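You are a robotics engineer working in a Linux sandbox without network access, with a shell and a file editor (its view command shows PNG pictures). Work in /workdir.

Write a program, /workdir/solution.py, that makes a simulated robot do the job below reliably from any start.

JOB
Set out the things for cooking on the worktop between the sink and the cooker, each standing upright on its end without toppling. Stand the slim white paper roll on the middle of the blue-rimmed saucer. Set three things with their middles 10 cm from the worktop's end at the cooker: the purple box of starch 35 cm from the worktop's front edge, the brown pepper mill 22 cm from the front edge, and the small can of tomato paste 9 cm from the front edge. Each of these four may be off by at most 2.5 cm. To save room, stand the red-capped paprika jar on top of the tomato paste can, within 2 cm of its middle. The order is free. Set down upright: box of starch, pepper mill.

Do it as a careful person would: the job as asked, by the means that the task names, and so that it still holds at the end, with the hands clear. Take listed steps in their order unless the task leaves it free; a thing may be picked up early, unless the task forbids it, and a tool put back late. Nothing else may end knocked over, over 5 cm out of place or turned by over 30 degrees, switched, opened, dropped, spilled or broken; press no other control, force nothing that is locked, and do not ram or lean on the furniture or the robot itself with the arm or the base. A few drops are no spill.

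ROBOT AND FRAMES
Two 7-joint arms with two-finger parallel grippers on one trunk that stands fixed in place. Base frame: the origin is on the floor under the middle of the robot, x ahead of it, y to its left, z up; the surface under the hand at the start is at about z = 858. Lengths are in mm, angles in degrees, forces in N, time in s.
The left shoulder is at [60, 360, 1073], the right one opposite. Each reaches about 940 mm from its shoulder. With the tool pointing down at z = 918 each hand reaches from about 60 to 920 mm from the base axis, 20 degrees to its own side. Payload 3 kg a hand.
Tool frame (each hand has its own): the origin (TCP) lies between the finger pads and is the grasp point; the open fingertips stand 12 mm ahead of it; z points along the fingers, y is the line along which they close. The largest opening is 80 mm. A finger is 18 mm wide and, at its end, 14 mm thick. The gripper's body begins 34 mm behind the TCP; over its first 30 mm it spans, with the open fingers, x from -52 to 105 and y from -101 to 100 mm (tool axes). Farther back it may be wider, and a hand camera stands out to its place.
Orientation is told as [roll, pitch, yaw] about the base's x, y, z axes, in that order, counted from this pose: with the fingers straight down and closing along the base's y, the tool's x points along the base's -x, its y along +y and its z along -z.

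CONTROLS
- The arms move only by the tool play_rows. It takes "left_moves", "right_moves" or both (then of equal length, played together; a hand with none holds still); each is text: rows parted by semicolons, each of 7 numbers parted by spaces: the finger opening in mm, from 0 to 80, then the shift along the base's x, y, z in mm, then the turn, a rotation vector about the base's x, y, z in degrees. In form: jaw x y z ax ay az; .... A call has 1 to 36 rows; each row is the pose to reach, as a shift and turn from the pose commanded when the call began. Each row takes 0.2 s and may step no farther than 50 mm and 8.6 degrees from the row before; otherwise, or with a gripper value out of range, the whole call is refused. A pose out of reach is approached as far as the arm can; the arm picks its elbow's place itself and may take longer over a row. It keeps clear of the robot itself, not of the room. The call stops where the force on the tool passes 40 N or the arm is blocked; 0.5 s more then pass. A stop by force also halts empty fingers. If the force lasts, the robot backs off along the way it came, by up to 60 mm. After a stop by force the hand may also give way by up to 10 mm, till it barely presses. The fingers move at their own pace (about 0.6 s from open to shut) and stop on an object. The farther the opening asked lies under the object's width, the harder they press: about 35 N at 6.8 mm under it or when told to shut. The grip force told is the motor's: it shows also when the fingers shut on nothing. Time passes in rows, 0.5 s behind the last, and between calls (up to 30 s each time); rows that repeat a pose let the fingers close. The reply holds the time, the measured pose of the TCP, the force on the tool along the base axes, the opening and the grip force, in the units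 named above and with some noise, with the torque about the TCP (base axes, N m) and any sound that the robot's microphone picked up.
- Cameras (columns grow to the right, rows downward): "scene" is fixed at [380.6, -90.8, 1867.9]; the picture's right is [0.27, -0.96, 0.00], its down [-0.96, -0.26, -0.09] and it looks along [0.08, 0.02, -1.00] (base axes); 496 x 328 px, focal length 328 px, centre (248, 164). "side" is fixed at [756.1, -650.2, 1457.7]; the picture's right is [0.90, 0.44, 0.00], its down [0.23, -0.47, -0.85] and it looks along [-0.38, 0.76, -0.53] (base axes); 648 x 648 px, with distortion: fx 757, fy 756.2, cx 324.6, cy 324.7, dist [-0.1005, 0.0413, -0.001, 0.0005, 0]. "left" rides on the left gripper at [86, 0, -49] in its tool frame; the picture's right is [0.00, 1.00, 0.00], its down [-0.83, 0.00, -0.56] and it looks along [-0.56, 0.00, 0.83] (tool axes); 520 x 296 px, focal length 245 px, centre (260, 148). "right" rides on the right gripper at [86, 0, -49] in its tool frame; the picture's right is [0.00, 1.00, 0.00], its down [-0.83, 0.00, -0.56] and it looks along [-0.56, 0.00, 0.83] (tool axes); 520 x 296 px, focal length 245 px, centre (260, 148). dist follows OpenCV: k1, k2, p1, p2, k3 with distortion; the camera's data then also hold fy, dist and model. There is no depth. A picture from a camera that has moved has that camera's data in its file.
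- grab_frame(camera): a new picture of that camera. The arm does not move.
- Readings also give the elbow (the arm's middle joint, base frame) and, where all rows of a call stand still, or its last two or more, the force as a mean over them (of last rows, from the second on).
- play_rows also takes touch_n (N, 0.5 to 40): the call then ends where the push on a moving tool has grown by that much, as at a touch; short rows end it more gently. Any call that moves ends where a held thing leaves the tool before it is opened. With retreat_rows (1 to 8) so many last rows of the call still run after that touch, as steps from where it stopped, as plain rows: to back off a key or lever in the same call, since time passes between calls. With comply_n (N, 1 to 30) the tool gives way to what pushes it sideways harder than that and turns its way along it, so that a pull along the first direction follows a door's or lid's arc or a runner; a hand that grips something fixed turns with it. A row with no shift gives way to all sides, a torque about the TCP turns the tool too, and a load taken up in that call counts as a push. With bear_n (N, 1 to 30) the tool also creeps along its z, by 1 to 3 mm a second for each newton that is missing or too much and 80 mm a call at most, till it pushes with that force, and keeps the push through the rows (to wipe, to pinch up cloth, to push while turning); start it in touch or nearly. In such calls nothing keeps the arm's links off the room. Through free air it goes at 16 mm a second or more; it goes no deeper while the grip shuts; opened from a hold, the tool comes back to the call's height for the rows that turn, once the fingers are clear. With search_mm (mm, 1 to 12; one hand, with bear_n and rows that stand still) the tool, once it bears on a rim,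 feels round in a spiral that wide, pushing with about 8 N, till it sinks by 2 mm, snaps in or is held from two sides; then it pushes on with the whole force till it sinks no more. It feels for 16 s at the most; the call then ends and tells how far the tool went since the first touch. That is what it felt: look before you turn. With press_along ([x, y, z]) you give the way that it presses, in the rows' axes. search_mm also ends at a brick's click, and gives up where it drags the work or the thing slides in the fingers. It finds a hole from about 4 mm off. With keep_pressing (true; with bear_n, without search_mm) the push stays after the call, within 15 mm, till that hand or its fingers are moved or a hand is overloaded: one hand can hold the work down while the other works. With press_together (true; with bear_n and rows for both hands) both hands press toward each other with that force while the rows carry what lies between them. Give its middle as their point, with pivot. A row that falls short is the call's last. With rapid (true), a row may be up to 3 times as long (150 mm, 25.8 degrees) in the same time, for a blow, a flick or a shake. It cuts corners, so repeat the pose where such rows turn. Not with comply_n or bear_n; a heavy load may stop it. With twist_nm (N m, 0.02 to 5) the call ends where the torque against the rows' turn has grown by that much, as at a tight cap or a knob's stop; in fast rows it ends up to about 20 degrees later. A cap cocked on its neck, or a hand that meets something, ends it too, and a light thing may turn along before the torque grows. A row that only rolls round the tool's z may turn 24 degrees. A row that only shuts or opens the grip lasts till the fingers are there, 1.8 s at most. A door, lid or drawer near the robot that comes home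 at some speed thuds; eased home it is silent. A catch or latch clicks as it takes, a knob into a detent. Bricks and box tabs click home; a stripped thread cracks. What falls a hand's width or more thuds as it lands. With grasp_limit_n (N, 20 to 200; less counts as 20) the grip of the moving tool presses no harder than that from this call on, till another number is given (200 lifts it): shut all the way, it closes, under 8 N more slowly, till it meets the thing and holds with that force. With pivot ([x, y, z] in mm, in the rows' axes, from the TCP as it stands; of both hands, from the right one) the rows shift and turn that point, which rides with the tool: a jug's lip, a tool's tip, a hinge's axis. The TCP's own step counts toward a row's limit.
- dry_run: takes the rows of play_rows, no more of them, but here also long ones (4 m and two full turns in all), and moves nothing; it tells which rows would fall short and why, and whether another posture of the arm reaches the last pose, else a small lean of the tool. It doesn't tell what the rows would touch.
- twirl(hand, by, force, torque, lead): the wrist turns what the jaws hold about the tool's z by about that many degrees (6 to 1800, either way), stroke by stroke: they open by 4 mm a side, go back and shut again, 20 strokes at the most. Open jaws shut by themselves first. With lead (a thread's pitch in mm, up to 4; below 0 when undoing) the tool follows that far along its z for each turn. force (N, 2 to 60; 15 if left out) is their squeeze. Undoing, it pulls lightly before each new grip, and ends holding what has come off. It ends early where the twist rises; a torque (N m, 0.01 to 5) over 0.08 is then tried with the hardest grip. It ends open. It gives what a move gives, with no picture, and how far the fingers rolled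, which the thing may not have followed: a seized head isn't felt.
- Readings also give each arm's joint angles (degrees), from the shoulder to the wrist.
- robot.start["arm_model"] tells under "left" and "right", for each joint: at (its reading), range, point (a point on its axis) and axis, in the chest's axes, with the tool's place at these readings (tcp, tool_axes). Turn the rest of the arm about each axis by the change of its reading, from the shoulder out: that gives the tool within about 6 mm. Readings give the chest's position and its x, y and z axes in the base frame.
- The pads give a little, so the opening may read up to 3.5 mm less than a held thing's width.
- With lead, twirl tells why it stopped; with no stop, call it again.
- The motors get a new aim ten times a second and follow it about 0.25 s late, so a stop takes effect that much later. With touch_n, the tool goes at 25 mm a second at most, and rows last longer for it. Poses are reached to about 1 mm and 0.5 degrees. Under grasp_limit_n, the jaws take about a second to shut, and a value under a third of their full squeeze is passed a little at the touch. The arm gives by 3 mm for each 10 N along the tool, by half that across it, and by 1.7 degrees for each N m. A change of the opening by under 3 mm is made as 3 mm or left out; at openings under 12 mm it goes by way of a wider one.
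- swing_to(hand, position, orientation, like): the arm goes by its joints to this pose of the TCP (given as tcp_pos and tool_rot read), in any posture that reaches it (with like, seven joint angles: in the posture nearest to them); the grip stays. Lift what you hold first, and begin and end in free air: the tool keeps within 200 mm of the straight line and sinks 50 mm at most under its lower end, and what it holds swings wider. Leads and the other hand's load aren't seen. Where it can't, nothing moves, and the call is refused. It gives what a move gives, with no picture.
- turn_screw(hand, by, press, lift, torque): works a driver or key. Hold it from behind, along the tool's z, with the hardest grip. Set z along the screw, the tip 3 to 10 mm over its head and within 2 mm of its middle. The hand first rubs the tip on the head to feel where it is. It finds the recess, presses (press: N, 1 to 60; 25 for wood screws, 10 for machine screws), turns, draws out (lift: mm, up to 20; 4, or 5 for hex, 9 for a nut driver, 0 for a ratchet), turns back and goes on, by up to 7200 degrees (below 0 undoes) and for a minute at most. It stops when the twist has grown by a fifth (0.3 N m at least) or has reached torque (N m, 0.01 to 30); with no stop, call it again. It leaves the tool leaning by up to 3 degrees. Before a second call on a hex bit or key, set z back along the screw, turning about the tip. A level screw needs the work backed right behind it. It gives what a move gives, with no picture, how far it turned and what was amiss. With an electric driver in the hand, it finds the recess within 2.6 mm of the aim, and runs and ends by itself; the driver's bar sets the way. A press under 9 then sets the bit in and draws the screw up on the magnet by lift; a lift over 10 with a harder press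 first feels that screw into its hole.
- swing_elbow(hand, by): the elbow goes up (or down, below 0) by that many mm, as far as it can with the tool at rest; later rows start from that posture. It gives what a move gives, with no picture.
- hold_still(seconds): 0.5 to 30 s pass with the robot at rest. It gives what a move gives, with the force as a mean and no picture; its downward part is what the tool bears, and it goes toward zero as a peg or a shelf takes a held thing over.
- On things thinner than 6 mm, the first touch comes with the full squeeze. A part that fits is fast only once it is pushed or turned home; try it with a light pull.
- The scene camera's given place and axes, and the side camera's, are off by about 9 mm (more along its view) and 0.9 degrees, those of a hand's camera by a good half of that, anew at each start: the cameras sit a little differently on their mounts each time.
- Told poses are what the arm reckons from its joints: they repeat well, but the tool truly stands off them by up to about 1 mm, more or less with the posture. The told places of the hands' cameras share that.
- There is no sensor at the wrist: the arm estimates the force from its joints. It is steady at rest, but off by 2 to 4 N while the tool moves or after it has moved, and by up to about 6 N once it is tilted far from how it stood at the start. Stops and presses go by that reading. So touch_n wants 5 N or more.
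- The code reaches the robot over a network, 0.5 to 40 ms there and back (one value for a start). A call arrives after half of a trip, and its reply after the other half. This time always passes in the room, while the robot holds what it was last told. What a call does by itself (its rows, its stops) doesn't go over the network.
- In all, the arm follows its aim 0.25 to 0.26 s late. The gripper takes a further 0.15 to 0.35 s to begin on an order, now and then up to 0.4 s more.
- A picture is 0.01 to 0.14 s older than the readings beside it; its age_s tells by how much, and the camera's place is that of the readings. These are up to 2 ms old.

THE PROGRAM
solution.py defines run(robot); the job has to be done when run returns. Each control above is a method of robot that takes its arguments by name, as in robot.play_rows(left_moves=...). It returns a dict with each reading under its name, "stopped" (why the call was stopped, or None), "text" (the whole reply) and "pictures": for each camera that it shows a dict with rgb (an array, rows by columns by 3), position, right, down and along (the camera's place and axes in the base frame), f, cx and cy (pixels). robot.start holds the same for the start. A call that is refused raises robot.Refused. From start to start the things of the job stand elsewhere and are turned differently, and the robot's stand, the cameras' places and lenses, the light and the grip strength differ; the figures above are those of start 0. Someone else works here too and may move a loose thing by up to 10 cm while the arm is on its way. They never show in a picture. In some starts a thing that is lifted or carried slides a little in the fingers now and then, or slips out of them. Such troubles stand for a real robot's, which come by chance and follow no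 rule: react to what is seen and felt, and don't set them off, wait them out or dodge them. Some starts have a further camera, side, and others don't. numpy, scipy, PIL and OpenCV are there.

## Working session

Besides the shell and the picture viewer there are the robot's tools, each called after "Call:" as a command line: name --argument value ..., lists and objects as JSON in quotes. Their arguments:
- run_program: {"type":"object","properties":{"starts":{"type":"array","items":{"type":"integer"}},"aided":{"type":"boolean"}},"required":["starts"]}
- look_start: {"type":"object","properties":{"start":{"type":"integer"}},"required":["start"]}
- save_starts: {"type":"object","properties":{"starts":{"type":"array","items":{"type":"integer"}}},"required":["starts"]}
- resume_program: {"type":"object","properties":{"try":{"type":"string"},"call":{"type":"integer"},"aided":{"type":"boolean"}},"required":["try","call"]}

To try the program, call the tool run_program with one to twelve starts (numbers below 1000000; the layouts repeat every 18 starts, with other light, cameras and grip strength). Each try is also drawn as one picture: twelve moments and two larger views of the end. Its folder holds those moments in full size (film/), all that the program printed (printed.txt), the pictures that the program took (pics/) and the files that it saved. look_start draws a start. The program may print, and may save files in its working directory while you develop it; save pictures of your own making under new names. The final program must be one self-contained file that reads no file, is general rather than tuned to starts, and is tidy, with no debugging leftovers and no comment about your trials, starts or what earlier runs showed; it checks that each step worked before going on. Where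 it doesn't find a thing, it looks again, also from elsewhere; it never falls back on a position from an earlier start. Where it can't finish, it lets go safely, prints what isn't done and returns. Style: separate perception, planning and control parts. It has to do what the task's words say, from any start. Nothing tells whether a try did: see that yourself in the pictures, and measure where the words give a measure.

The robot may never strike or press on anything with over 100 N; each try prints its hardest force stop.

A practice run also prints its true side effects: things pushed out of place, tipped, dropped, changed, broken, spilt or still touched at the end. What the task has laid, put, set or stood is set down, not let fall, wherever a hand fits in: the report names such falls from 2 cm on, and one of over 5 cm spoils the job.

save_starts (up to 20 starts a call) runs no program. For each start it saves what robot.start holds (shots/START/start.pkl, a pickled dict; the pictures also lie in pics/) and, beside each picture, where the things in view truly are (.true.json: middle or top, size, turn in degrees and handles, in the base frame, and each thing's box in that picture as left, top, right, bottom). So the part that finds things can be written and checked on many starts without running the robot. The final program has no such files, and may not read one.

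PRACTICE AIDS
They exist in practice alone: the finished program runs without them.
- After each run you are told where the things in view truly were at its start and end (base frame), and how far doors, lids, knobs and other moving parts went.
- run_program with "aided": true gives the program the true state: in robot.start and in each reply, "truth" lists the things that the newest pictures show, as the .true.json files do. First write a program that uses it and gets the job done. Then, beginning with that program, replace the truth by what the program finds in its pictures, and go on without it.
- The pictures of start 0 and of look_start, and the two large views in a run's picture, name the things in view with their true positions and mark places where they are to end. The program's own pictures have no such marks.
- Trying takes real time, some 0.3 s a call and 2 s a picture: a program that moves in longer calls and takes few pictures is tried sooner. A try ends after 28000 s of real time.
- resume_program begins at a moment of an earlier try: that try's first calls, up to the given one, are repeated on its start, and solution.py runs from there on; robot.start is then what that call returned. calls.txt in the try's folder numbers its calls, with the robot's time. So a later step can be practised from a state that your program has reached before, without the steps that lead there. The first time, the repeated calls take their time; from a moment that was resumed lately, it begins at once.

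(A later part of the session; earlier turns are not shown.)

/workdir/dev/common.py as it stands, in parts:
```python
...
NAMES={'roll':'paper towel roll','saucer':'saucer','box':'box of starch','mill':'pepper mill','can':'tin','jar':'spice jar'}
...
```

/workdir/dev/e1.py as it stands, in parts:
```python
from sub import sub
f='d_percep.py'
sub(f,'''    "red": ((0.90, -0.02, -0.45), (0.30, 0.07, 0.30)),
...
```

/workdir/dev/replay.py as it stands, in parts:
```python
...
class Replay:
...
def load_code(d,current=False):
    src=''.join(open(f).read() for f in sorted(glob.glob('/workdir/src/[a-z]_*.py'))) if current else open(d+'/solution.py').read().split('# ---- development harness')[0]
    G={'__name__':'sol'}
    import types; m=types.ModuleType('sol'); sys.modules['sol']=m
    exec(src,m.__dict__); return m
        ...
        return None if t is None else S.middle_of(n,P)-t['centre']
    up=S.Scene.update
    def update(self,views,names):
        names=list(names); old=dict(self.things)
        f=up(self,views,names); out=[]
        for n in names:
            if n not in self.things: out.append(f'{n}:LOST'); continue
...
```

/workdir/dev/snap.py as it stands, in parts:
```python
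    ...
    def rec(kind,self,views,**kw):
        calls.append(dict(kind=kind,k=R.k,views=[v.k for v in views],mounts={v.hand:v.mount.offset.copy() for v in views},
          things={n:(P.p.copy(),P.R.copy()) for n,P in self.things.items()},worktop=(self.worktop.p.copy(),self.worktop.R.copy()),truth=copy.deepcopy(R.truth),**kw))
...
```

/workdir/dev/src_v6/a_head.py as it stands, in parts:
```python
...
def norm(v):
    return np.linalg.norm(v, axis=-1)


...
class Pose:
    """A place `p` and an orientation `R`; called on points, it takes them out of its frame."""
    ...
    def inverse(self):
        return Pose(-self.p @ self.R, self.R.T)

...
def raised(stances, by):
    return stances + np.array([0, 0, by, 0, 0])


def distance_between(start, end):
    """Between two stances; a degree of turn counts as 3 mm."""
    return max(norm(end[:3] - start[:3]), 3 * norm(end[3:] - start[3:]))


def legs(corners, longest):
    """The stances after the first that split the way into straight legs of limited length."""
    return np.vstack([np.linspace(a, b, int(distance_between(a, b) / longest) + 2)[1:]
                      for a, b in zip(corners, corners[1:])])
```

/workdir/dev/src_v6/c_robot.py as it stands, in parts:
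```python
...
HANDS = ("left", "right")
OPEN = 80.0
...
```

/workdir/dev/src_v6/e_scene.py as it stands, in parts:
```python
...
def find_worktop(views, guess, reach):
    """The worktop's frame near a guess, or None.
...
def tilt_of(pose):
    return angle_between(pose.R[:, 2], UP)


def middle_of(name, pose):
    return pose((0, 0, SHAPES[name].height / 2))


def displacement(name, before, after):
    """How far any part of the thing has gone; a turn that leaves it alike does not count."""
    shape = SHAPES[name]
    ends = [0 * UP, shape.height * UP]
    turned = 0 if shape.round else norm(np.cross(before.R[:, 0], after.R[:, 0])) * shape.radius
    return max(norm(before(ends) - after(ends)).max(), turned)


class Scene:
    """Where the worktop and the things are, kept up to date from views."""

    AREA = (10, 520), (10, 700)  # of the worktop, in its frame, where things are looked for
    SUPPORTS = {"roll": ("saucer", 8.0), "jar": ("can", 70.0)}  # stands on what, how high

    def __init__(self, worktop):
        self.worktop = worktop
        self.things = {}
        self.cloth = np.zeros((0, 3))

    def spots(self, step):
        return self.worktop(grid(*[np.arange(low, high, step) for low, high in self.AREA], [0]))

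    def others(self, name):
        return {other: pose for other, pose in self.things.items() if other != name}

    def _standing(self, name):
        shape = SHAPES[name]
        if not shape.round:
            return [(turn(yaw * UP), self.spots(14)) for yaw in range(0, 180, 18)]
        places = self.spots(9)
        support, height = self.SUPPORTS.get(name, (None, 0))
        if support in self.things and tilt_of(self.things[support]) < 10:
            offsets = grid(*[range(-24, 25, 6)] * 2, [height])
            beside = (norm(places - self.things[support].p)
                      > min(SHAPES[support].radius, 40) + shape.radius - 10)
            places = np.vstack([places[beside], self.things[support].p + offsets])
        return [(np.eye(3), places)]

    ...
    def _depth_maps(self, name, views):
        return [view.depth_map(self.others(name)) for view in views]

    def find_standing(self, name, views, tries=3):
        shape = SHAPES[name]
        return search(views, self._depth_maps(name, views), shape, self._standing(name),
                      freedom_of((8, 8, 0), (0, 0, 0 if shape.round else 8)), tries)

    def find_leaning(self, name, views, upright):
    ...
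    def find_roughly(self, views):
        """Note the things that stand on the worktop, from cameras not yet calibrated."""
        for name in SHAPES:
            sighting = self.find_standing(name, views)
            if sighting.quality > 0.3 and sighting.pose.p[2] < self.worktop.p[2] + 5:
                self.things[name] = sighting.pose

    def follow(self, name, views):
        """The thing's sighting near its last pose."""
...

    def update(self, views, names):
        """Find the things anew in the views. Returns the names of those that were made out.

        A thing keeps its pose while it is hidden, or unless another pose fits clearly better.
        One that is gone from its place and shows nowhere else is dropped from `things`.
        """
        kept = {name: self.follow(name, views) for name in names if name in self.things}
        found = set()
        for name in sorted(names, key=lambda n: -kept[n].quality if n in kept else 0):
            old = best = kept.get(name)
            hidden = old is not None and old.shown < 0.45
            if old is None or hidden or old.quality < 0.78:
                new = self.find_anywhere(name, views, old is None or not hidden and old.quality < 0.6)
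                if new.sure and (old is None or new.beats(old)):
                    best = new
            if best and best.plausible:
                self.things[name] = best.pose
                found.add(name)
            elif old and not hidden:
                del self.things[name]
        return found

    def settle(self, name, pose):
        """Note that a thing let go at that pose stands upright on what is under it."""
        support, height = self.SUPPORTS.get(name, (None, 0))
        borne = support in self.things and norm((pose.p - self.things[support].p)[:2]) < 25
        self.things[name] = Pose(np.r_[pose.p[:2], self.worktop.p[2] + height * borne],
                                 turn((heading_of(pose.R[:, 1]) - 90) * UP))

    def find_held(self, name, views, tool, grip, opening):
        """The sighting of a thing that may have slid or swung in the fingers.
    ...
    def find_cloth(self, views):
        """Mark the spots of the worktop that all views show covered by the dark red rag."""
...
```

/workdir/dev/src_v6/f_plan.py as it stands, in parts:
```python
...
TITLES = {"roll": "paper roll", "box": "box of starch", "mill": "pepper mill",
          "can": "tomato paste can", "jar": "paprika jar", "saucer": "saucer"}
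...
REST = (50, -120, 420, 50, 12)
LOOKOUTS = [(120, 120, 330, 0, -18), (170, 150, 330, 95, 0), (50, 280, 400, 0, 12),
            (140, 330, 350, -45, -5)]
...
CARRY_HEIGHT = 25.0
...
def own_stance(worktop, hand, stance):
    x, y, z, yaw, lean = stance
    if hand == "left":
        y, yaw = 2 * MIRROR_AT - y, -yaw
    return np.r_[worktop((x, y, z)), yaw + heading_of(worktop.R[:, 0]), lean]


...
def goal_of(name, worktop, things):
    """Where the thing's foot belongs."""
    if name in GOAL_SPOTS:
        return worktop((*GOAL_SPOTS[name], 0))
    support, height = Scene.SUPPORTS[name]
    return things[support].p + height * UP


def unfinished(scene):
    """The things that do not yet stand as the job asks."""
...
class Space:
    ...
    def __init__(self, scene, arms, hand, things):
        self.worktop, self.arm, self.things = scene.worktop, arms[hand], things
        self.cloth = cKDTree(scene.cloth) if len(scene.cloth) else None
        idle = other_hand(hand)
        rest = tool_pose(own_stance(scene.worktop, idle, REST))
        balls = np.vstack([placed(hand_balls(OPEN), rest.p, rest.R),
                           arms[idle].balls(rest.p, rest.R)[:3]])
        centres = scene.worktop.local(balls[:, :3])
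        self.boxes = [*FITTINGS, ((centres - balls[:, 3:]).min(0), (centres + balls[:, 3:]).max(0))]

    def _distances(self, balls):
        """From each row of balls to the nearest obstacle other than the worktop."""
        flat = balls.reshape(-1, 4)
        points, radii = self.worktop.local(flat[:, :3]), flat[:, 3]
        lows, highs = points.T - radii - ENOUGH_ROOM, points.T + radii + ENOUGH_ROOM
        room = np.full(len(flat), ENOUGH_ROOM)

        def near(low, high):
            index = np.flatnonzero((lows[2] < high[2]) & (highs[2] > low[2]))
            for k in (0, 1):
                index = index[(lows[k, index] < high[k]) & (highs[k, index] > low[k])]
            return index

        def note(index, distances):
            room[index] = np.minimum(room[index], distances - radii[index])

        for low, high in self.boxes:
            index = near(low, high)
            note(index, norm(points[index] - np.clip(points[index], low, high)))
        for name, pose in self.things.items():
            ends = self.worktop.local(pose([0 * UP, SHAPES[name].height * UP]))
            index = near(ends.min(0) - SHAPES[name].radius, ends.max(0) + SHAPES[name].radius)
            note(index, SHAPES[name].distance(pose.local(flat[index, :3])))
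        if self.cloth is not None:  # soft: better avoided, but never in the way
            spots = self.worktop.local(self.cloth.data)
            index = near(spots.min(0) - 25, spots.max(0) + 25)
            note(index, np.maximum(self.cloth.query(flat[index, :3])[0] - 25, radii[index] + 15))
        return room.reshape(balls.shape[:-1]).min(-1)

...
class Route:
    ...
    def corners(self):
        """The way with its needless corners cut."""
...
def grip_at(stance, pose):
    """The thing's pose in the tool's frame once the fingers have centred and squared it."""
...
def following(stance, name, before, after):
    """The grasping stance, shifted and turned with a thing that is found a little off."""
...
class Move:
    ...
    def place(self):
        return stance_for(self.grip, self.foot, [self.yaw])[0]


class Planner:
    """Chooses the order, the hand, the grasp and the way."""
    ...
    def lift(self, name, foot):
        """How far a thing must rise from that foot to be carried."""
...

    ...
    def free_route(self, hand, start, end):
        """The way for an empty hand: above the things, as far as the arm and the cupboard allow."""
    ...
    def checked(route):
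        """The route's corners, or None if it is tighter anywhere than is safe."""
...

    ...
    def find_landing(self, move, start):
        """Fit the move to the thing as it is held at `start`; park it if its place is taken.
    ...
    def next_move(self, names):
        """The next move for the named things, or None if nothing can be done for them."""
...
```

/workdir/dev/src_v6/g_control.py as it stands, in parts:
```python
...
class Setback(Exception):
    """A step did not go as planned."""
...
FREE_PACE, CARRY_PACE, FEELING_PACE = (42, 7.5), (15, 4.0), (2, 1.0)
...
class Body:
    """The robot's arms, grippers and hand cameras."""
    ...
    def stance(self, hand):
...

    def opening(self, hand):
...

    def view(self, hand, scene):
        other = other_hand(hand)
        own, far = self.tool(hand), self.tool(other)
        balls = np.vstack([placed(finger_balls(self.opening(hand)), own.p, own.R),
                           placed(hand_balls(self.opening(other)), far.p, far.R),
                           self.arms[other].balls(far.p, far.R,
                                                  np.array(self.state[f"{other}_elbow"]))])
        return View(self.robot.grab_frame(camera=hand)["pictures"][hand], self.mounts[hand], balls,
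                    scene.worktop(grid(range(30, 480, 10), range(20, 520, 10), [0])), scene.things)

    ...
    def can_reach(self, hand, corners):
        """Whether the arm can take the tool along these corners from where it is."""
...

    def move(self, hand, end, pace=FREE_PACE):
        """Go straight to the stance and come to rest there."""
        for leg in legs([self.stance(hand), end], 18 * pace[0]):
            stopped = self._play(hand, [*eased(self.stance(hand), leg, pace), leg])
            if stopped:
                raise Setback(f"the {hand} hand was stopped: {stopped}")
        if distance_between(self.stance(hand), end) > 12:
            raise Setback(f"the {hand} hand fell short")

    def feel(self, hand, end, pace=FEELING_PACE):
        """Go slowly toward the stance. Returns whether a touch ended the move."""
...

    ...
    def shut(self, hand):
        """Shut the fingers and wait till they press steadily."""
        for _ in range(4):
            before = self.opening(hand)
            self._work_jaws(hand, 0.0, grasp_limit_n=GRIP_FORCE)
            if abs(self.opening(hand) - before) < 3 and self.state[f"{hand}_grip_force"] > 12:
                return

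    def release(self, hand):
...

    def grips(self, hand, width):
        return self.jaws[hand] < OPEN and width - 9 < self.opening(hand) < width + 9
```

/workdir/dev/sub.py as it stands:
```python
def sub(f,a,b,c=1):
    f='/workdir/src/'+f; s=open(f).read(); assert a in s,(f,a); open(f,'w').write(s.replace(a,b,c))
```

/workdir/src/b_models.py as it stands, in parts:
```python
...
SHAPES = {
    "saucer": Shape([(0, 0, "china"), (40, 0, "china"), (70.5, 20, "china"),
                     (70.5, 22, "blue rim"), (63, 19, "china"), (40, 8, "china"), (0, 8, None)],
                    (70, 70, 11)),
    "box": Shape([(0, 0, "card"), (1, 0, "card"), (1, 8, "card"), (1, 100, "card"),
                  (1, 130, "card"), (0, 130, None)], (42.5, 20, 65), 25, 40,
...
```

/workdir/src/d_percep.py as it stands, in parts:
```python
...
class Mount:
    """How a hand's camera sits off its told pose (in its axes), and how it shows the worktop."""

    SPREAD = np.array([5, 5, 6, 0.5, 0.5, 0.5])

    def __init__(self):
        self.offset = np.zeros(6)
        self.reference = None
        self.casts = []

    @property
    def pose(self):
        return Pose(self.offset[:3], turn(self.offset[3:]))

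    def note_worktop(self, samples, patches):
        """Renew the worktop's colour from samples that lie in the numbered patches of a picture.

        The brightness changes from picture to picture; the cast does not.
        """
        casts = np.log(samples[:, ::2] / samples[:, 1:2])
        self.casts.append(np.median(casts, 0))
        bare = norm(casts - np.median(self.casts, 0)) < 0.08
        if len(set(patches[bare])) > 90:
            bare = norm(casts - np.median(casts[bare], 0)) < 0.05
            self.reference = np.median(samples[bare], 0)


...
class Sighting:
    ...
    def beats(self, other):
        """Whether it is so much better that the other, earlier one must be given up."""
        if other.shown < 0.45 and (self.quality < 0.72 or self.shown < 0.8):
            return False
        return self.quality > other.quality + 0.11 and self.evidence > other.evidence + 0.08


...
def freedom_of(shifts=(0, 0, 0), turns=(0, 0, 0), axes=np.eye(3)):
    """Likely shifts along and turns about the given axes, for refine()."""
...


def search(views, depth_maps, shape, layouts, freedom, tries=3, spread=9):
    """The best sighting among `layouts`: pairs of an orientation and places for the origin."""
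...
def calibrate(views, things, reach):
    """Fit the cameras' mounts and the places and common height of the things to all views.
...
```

```bash
cd /workdir/dev; cat > e2.py <<'E'
from sub import sub
f='e_scene.py'
sub(f,'''    SUPPORTS = {"roll": ("saucer", 8.0), "jar": ("can", 70.0)}  # stands on what, how high
''','''    SUPPORTS = {"roll": ("saucer", 8.0), "jar": ("can", 70.0)}  # stands on what, how high
    SHIFT_REACH = 125  # within which someone else may put a thing
''')
sub(f,'''        self.things = {}
        self.cloth''','''        self.things = {}
        self.ghosts = {}  # former poses of things that seem to have moved or gone
        self.cloth''')
sub(f,'''    def find_standing(self, name, views, tries=3):
        shape = SHAPES[name]
        return search(views, self._depth_maps(name, views), shape, self._standing(name),
                      freedom_of((8, 8, 0), (0, 0, 0 if shape.round else 8)), tries)
''','''    def find_standing(self, name, views, tries=3, near=None):
        shape, layouts = SHAPES[name], self._standing(name)
        if near is not None:
            gaps = norm((layouts[0][1] - near)[:, :2])
            layouts = [(axes, places[gaps < gaps.min() + self.SHIFT_REACH])
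                       for axes, places in layouts]
        return search(views, self._depth_maps(name, views), shape, layouts,
                      freedom_of((8, 8, 0), (0, 0, 0 if shape.round else 8)), tries)
''')
s=open('/workdir/src/'+f).read()
a=s.index('    def update(self, views, names):'); b=s.index('    def settle(')
s=s[:a]+'''    def find_shifted(self, name, views, thorough):
        return self.find_standing(name, views, 5 if thorough else 3, self.things[name].p)

    def _renew(self, views, names, find):
        """Fit the things to the views. Returns the names of those made out, and of those gone.

        A thing keeps its pose unless `find` offers one that fits clearly better.
        """
        kept = {name: self.follow(name, views) for name in names if name in self.things}
        found, gone = set(), set()
        for name in sorted(names, key=lambda n: -kept[n].quality if n in kept else 0):
            old = best = kept.get(name)
            if old is None or old.hidden or old.quality < 0.78:
                new = find(name, views, old is None or not old.hidden and old.quality < 0.6)
                if new.sure and (old is None or new.beats(old)):
                    best = new
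            if best and best.plausible:
                if old and displacement(name, self.things[name], best.pose) > 8:
                    self.ghosts.setdefault(name, self.things[name])
                self.things[name] = best.pose
                found.add(name)
            elif old and old.belied:
                gone.add(name)
        return found, gone

    def update(self, views):
        """Find all things anew, wherever they are. Returns the names of those made out."""
        found, gone = self._renew(views, SHAPES, self.find_anywhere)
        self.ghosts.update({name: self.things.pop(name) for name in gone})
        return found

    def track(self, views, names):
        """Follow the things while an arm is under way. Returns those moved, and those gone."""
        before = dict(self.things)
        gone = self._renew(views, names, self.find_shifted)[1]
        return {name for name in names
                if displacement(name, before[name], self.things[name]) > 8}, gone

'''+s[b:]
open('/workdir/src/'+f,'w').write(s)

f='d_percep.py'
sub(f,'''    @property
    def evidence(self):''','''    @property
    def hidden(self):
        return self.shown < 0.45

    @property
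    def belied(self):
        return self.quality < 0.36 and not self.hidden

    @property
    def evidence(self):''')
sub(f,"if other.shown < 0.45 and (self","if other.hidden and (self")

f='f_plan.py'
sub(f,'''        self.worktop, self.arm, self.things = scene.worktop, arms[hand], things
''','''        self.worktop, self.arm = scene.worktop, arms[hand]
        self.things = [*things.items(), *[(n, p) for n, p in scene.ghosts.items() if n in things]]
''')
sub(f,"        for name, pose in self.things.items():\n            ends","        for name, pose in self.things:\n            ends")

f='g_control.py'
sub(f,'''    def move(self, hand, end, pace=FREE_PACE):
        """Go straight to the stance and come to rest there."""''','''    def move(self, hand, end, pace=FREE_PACE, slack=12):
        """Go straight to the stance and come to rest there, or within `slack` of it."""''')
sub(f,'''raise Setback(f"the {hand} hand was stopped: {stopped}")
        if distance_between(self.stance(hand), end) > 12:''','''raise Setback(stopped.split(";")[0])
        if distance_between(self.stance(hand), end) > slack:''')
sub(f,'''            if abs(self.opening(hand) - before) < 3 and self.state[f"{hand}_grip_force"] > 12:
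''','''            if abs(self.opening(hand) - before) < 3 and self.presses(hand):
''')
sub(f,'''    def grips(self, hand, width):
        return self.jaws[hand] < OPEN and width - 9 < self.opening(hand) < width + 9
'''.rstrip('\n'),'''    def grips(self, hand, width):
        """Whether the fingers press on something about that wide; soft things give."""
        return self.presses(hand) and 0.65 * width < self.opening(hand) < width + 9''')
sub(f,'''    def view(self, hand, scene):''','''    def presses(self, hand):
        return self.jaws[hand] < OPEN and self.state[f"{hand}_grip_force"] > 10

    def view(self, hand, scene):''')
E
python e2.py
cat > ../src/h_job.py <<'E'

# ======================================================================================
# The job
# ======================================================================================

class Job:
    """Looks, plans and moves one thing at a time, until all stand where they belong."""

    MOST_MOVES = 30
    LEG = 160  # of the way between two looks
    # The worktop's corner for a robot that stands squarely before it, and how far off it may be.
    STATION, STATION_REACH = Pose((340, -270, 860)), 180
    # Stances in the base frame, drawn back from the worktop, from which to look for it.
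    OUTLOOKS = [{"left": (330, 330, 1270, 0, -15), "right": (330, -270, 1270, 0, -15)},
                {"left": (300, 250, 1250, -20, -5), "right": (300, -350, 1250, 20, -5)},
                {"left": (380, 200, 1280, 0, -25), "right": (380, -200, 1280, 0, -25)}]

    def __init__(self, robot):
        self.body = Body(robot)
        self.scene = Scene(self.STATION)
        self.planner = Planner(self.scene, self.body.arms)

    def run(self):
        """Returns what is not done."""
        try:
            self.survey()
            for _ in range(self.MOST_MOVES):
                move = self.planner.next_move(unfinished(self.scene))
                if move is None:
                    break
                self.attempt(move)
        except Setback as setback:
            print(f"Giving up: {setback}.")
        return unfinished(self.scene)

    def attempt(self, move):
        """Make the move; if it fails though nothing has moved, have the planner try another."""
        before = dict(self.scene.things)
        try:
            self.approach(move)
            self.grasp(move)
            self.deliver(move)
        except Setback as setback:
            print(f"Setback with the {TITLES[move.name]}: {setback}.")
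        self.withdraw(move)
        self.take_stock()
        if not move.grounded and not self.scene.moved_since(before):
            self.planner.failures.append(move)

    # ---- looking

    def look(self, hands=HANDS):
        return [self.body.view(hand, self.scene) for hand in hands]

    def tour(self):
        """Views from all lookouts of both hands."""
        views = []
        for hand in HANDS:
            for lookout in LOOKOUTS:
                self.body.move(hand, own_stance(self.scene.worktop, hand, lookout), slack=np.inf)
                views += self.look([hand])
            self.body.move(hand, own_stance(self.scene.worktop, hand, REST))
        return views

    def locate_worktop(self):
        for hand in HANDS:
            back = np.array(self.OUTLOOKS[0][hand], float)
            self.body.move(hand, np.r_[back[:2], self.body.stance(hand)[2:]], slack=np.inf)
        views = []
        for outlook in self.OUTLOOKS:
            for hand in HANDS:
                self.body.move(hand, np.array(outlook[hand], float), slack=np.inf)
            views += self.look()
            worktop = find_worktop(views, self.STATION, self.STATION_REACH)
            if worktop:
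                return worktop, views
        raise Setback("the worktop's corner was not found")

    def survey(self):
        """Find the worktop and the things, and calibrate the hands' cameras on them."""
        scene = self.scene
        scene.worktop, far_views = self.locate_worktop()
        for hand in HANDS:
            self.body.move(hand, own_stance(scene.worktop, hand, REST))
        tour = self.tour()
        views = tour + self.look()
        scene.find_roughly(views)
        if not scene.things:
            raise Setback("none of the things was found")
        for reach in (12, 5, 3):
            scene.things = calibrate(far_views + views, scene.things, reach)
        scene.worktop.p[2] = np.median([pose.p[2] for pose in scene.things.values()])
        scene.worktop = find_worktop(tour[::len(LOOKOUTS)], scene.worktop, 25) or scene.worktop
        scene.update(views)
        scene.find_cloth(views)
        self.take_stock()

    def take_stock(self):
        """Look at all things from rest, and from all round if any is unseen or has moved."""
        scene = self.scene
        unseen = set(SHAPES) - scene.update(self.look())
        for _ in range(3):
            if unseen or scene.ghosts:
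                scene.ghosts.clear()
                unseen -= scene.update(self.tour() + self.look())
        scene.ghosts.clear()

    # ---- one move

    def approach(self, move):
        """Bring the open fingers round the thing, checking on the way that all stays put."""
        body, scene, planner, hand = self.body, self.scene, self.planner, move.hand
        seen_at = scene.things[move.name]
        hover = planner.hover(move.name, seen_at, move.pick)
        way = planner.checked(planner.free_route(hand, body.stance(hand), hover))
        if way is None or not body.can_reach(hand, [*way, move.pick, *move.way, move.place]):
            raise Setback(f"it is out of the {hand} hand's reach")
        for leg in legs(way, self.LEG):
            body.move(hand, leg)
            if any(scene.track(self.look(), set(scene.things))):
                raise Setback("something is not where it was")
        pick = following(move.pick, move.name, seen_at, scene.things[move.name])
        body.move(hand, planner.hover(move.name, scene.things[move.name], pick))
        if body.feel(hand, pick, (5, 1)):
            raise Setback("the fingers met something on the way down")
        if any(scene.track(self.look(), {move.name})):
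            raise Setback("it is not between the fingers")

    def grasp(self, move):
        body, shape = self.body, SHAPES[move.name]
        move.grip = grip_at(body.stance(move.hand), self.scene.things[move.name])
        body.shut(move.hand)
        if not body.grips(move.hand, shape.grip_width):
            raise Setback("the fingers did not close on it")
        rise = self.planner.lift(move.name, self.scene.things[move.name].p)
        body.move(move.hand, raised(body.stance(move.hand), rise), CARRY_PACE)

    def watch_load(self, move):
        """Bring the grip and the goal up to date. Returns whether the way needs new planning."""
        body, scene = self.body, self.scene
        if not body.grips(move.hand, SHAPES[move.name].grip_width):
            raise Setback("it has slipped out of the fingers")
        tool, before = body.tool(move.hand), move.place
        scene.things[move.name] = tool @ move.grip
        views = self.look()
        held = scene.find_held(move.name, views, tool, move.grip, body.opening(move.hand))
        if held.sure and displacement(move.name, tool @ move.grip, held.pose) > 5:
            move.grip, scene.things[move.name] = tool.inverse() @ held.pose, held.pose
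        moved = scene.track(views, set(scene.others(move.name)))[0]
        if move.final:
            move.foot = goal_of(move.name, scene.worktop, scene.things)
        return bool(moved) or distance_between(before, move.place) > 10

    def deliver(self, move):
        """Carry the held thing to its place and stand it there."""
        body = self.body
        self.watch_load(move)
        for _ in range(8):
            if not self.planner.find_landing(move, body.stance(move.hand)):
                break
            for leg in legs(move.way, self.LEG):
                body.move(move.hand, leg, CARRY_PACE)
                if self.watch_load(move):
                    break
            else:
                if self.set_down(move):
                    return
        raise Setback("no way to stand it down was found")

    def set_down(self, move):
        """Lower the thing till it bears. Returns whether it then stands at its place."""
        body = self.body
        above = raised(move.place, self.planner.lift(move.name, move.foot))
        body.move(move.hand, above, CARRY_PACE)
        bears = body.feel(move.hand, raised(move.place, -10))
        self.watch_load(move)
        pose = self.scene.things[move.name]
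        move.grounded = bears and tilt_of(pose) < 5 and norm(pose.p - move.foot) < 9
        if not move.grounded:
            body.move(move.hand, raised(body.stance(move.hand), CARRY_HEIGHT), CARRY_PACE)
            self.watch_load(move)
        return move.grounded

    def let_go(self, move):
        """Open the fingers, but only once what they hold rests on something."""
        body, scene, hand = self.body, self.scene, move.hand
        if body.grips(hand, SHAPES[move.name].grip_width) and not move.grounded:
            lowest = (body.tool(hand) @ move.grip)(SHAPES[move.name].corners)[:, 2].min()
            body.feel(hand, raised(body.stance(hand), scene.worktop.p[2] - lowest - 10))
        scene.settle(move.name, body.tool(hand) @ move.grip)
        body.release(hand)

    def withdraw(self, move):
        """Let go, rise clear of the thing and take the hand to rest."""
        body, scene, hand = self.body, self.scene, move.hand
        if body.jaws[hand] < OPEN:
            self.let_go(move)
        rest = own_stance(scene.worktop, hand, REST)
        for _ in range(3):
            try:
                above = self.planner.hover(move.name, scene.things[move.name], body.stance(hand))
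                if above[2] > body.stance(hand)[2]:
                    body.move(hand, above, CARRY_PACE, slack=30)
                    scene.track(self.look(), set(scene.things))
                for corner in self.planner.free_route(hand, body.stance(hand), rest).corners()[1:]:
                    body.move(hand, corner, slack=30)
                return
            except Setback:
                body.feel(hand, raised(body.stance(hand), 40), (5, 1))
        raise Setback(f"the {hand} hand does not get back to rest")


def run(robot):
    left_over = Job(robot).run()
    if left_over:
        print("Not done: " + ", ".join(f"the {TITLES[name]}" for name in left_over) + ".")
    else:
        print("All five things stand at their places.")
E
python - <<'E'
from sub import sub
f='e_scene.py'
sub(f,'''        gone = self._renew(views, names, self.find_shifted)[1]
        return {name for name in names
                if displacement(name, before[name], self.things[name]) > 8}, gone
''','''        gone = self._renew(views, names, self.find_shifted)[1]
        return self.moved_since(before), gone
''')
sub(f,'''    def _standing(self, name):''','''    def moved_since(self, before):
        """The names of the things that no longer have the poses of that earlier dict."""
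        return {name for name, pose in before.items() if name not in self.things
                or displacement(name, pose, self.things[name]) > self.NOISE}

    def _standing(self, name):''')
sub(f,"displacement(name, self.things[name], best.pose) > 8:","displacement(name, self.things[name], best.pose) > self.NOISE:")
sub(f,'''may put a thing
''','''may put a thing
    NOISE = 8  # by which a thing may seem to move without having moved
''')
E
./build.sh dev; grep -n "update(\|\.watch(" ../src/*.py
```

```text
1838 lines
../src/e_scene.py:186:    def update(self, views):
../src/e_scene.py:189:        self.ghosts.update({name: self.things.pop(name) for name in gone})
../src/h_job.py:94:        scene.update(views)
../src/h_job.py:101:        unseen = set(SHAPES) - scene.update(self.look())
../src/h_job.py:105:                unseen -= scene.update(self.tour() + self.look())
```

```bash
cd /workdir/dev; python - <<'E'
s=open('replay.py').read()
s=s.replace('''    up=S.Scene.update
    def update(self,views,names):
        names=list(names); old=dict(self.things)
        f=up(self,views,names); out=[]
''','''    up=S.Scene._renew
    def update(self,views,names,find):
        names=list(names); old=dict(self.things)
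        res=up(self,views,names,find); f,gone=res; out=[f'GONE {gone}'] if gone else []
''').replace('''        return f
    S.Scene.update=update''','''        return res
    S.Scene._renew=update''')
open('replay.py','w').write(s)
s=open('snap.py').read()
s=s.replace('''    up=S.Scene.update
    def update(self,views,names):
        names=list(names); rec('update',self,views,names=names); return up(self,views,names)
    S.Scene.update=update''','''    up=S.Scene._renew
    def update(self,views,names,find):
        names=list(names); rec('update',self,views,names=names); return up(self,views,names,find)
    S.Scene._renew=update''')
open('snap.py','w').write(s)
E
OMP_NUM_THREADS=1 timeout 500 python replay.py ../runs/006_start9 cur 2>&1 | cut -c1-200 | tail -40; python -m pyflakes ../solution.py 2>&1 | head
```

```text
== [30] can right pick [443.6 -44.8 912.3  15.    0. ] place [ 478.5 -119.6  912.3   15.    -0. ] final True
  [45] right ['touch_n'] pos [443.7 -45.5 912.5] F [ 0.8 -2.3  1.8] open 80.0 grip 0.1 stopped: None
  [48] right ['grasp_limit_n'] pos [444. -45. 954.] F [ 1.  -1.8  0. ] open 80.0 grip 0.0 stopped: None
diverged at 49: play_rows vs grab_frame
python3.13: No module named pyflakes
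```

```bash
cd /workdir/dev; cat ../runs/006_start9/printed.txt; cat > t17.py <<'E'
import sys
from replay import *
d=sys.argv[1]; S=load_code(d,'cur' in sys.argv); R=Replay(d); lo,hi=int(sys.argv[2]),int(sys.argv[3])
fo=S.Scene.follow
def err(n,P): return S.middle_of(n,P)-R.truth[NAMES[n]]['centre']
def follow(self,n,views):
    if R.k>hi: raise SystemExit
    s=fo(self,n,views)
    if R.k>=lo: print(R.k,'  follow',n,round(s.quality,2),round(s.shown,2),err(n,s.pose))
    return s
S.Scene.follow=follow
se=S.search
def search(views,maps,shape,*a,**k):
    s=se(views,maps,shape,*a,**k); n=[n for n in S.SHAPES if S.SHAPES[n].height==shape.height][0]
    if R.k>=lo: print(R.k,'  search',n,round(s.quality,2),round(s.shown,2),err(n,s.pose),round(S.tilt_of(s.pose)))
    return s
S.search=search
S.run(R)
E
OMP_NUM_THREADS=1 python t17.py ../runs/006_start9 40 48 cur & OMP_NUM_THREADS=1 python t17.py ../runs/006_start9 40 48 > o2.txt; wait; echo; cat o2.txt
```

```text
Setback with the tomato paste can: it is not between the fingers.
Setback with the paprika jar: it is not between the fingers.
All five things stand at their places.
calls 301 cpu 115
40   follow jar 0.73 2.0 [-1.3 -0.3  0.8]
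40   follow roll 0.66 1.72 [-0.8 -0.1  0.8]
40   follow can 0.76 1.22 [ 0.1 -0.3  0.3]
40   follow mill 0.89 1.0 [-0.   0.1  0.3]
40   follow box 0.86 1.71 [-0.3 -0.5  0.3]
40   follow saucer 0.81 2.0 [0.1 0.3 0.3]
40   search can 0.76 1.22 [ 0.1 -0.4  0.3] 0
40   search jar 0.73 2.0 [-1.7 -0.4  0.8] 0
40   search roll 0.65 1.72 [-0.8 -0.1  0.8] 0
43   follow jar 0.7 1.31 [-1.4 -0.3  0.8]
43   follow roll 0.59 1.18 [-0.9  0.1  0.8]
43   follow can 0.77 1.59 [-0.2 -0.2  0.3]
43   follow mill 0.89 1.0 [-0.1  0.1  0.3]
43   follow box 0.88 1.01 [-0.5 -0.5  0.3]
43   follow saucer 0.79 1.4 [-0.3  0.   0.3]
43   search can 0.78 1.59 [-0.2 -0.1  0.3] 0
43   search jar 0.7 1.31 [-1.6  0.   0.8] 0
43   search roll 0.58 1.18 [-1.1  0.3  0.8] 0
  [45] right ['touch_n'] pos [443.7 -45.5 912.5] F [ 0.8 -2.3  1.8] open 80.0 grip 0.1 stopped: None
47   follow can 0.73 1.52 [-0.1  0.   0.3]
47   search can 0.73 1.52 [-0.1  0.   0.3] 0
  [48] right ['grasp_limit_n'] pos [444. -45. 954.] F [ 1.  -1.8  0. ] open 80.0 grip 0.0 stopped: None

40   follow saucer 0.8 2.0 [0.1 0.4 0.3]
40   follow box 0.86 1.71 [-0.3 -0.6  0.3]
40   follow jar 0.72 2.0 [-1.3 -0.4  0.8]
40   follow can 0.75 1.22 [ 0.1 -0.3  0.3]
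40   follow mill 0.88 1.0 [-0.1  0.1  0.3]
40   follow roll 0.66 1.72 [-0.8 -0.1  0.8]
40   search can 0.75 1.22 [ 0.1 -0.4  0.3] 0
40   search jar 0.72 2.0 [-1.8 -0.5  0.8] 0
40   search roll 0.66 1.72 [-0.8 -0.1  0.8] 0
43   follow saucer 0.79 1.4 [-0.3  0.   0.3]
43   follow box 0.88 1.01 [-0.5 -0.5  0.3]
43   follow jar 0.69 1.31 [-1.4 -0.3  0.8]
43   follow can 0.64 1.59 [-0.1 -0.1  0.3]
43   follow mill 0.89 1.0 [-0.1  0.1  0.3]
43   follow roll 0.59 1.18 [-0.9  0.1  0.8]
43   search jar 0.69 1.31 [-1.6 -0.2  0.8] 0
43   search can 0.64 1.59 [-0.2 -0.1  0.3] 0
43   search roll 0.59 1.18 [-1.1  0.4  0.8] 0
43   search roll 0.58 0.86 [-206.2 -181.7  -81.5] 92
  [45] right ['touch_n'] pos [443.7 -45.5 912.5] F [ 0.8 -2.3  1.8] open 80.0 grip 0.1 stopped: None
47   follow can 0.45 1.52 [-0.1  0.   0.3]
47   search can 0.0 0.0 [ -4.9 514.4   0.3] 0
47   search can 0.57 1.0 [189.2 109.5  -7.9] 90
Setback with the tomato paste can: it is not between the fingers.diverged at 49: play_rows vs grab_frame
```

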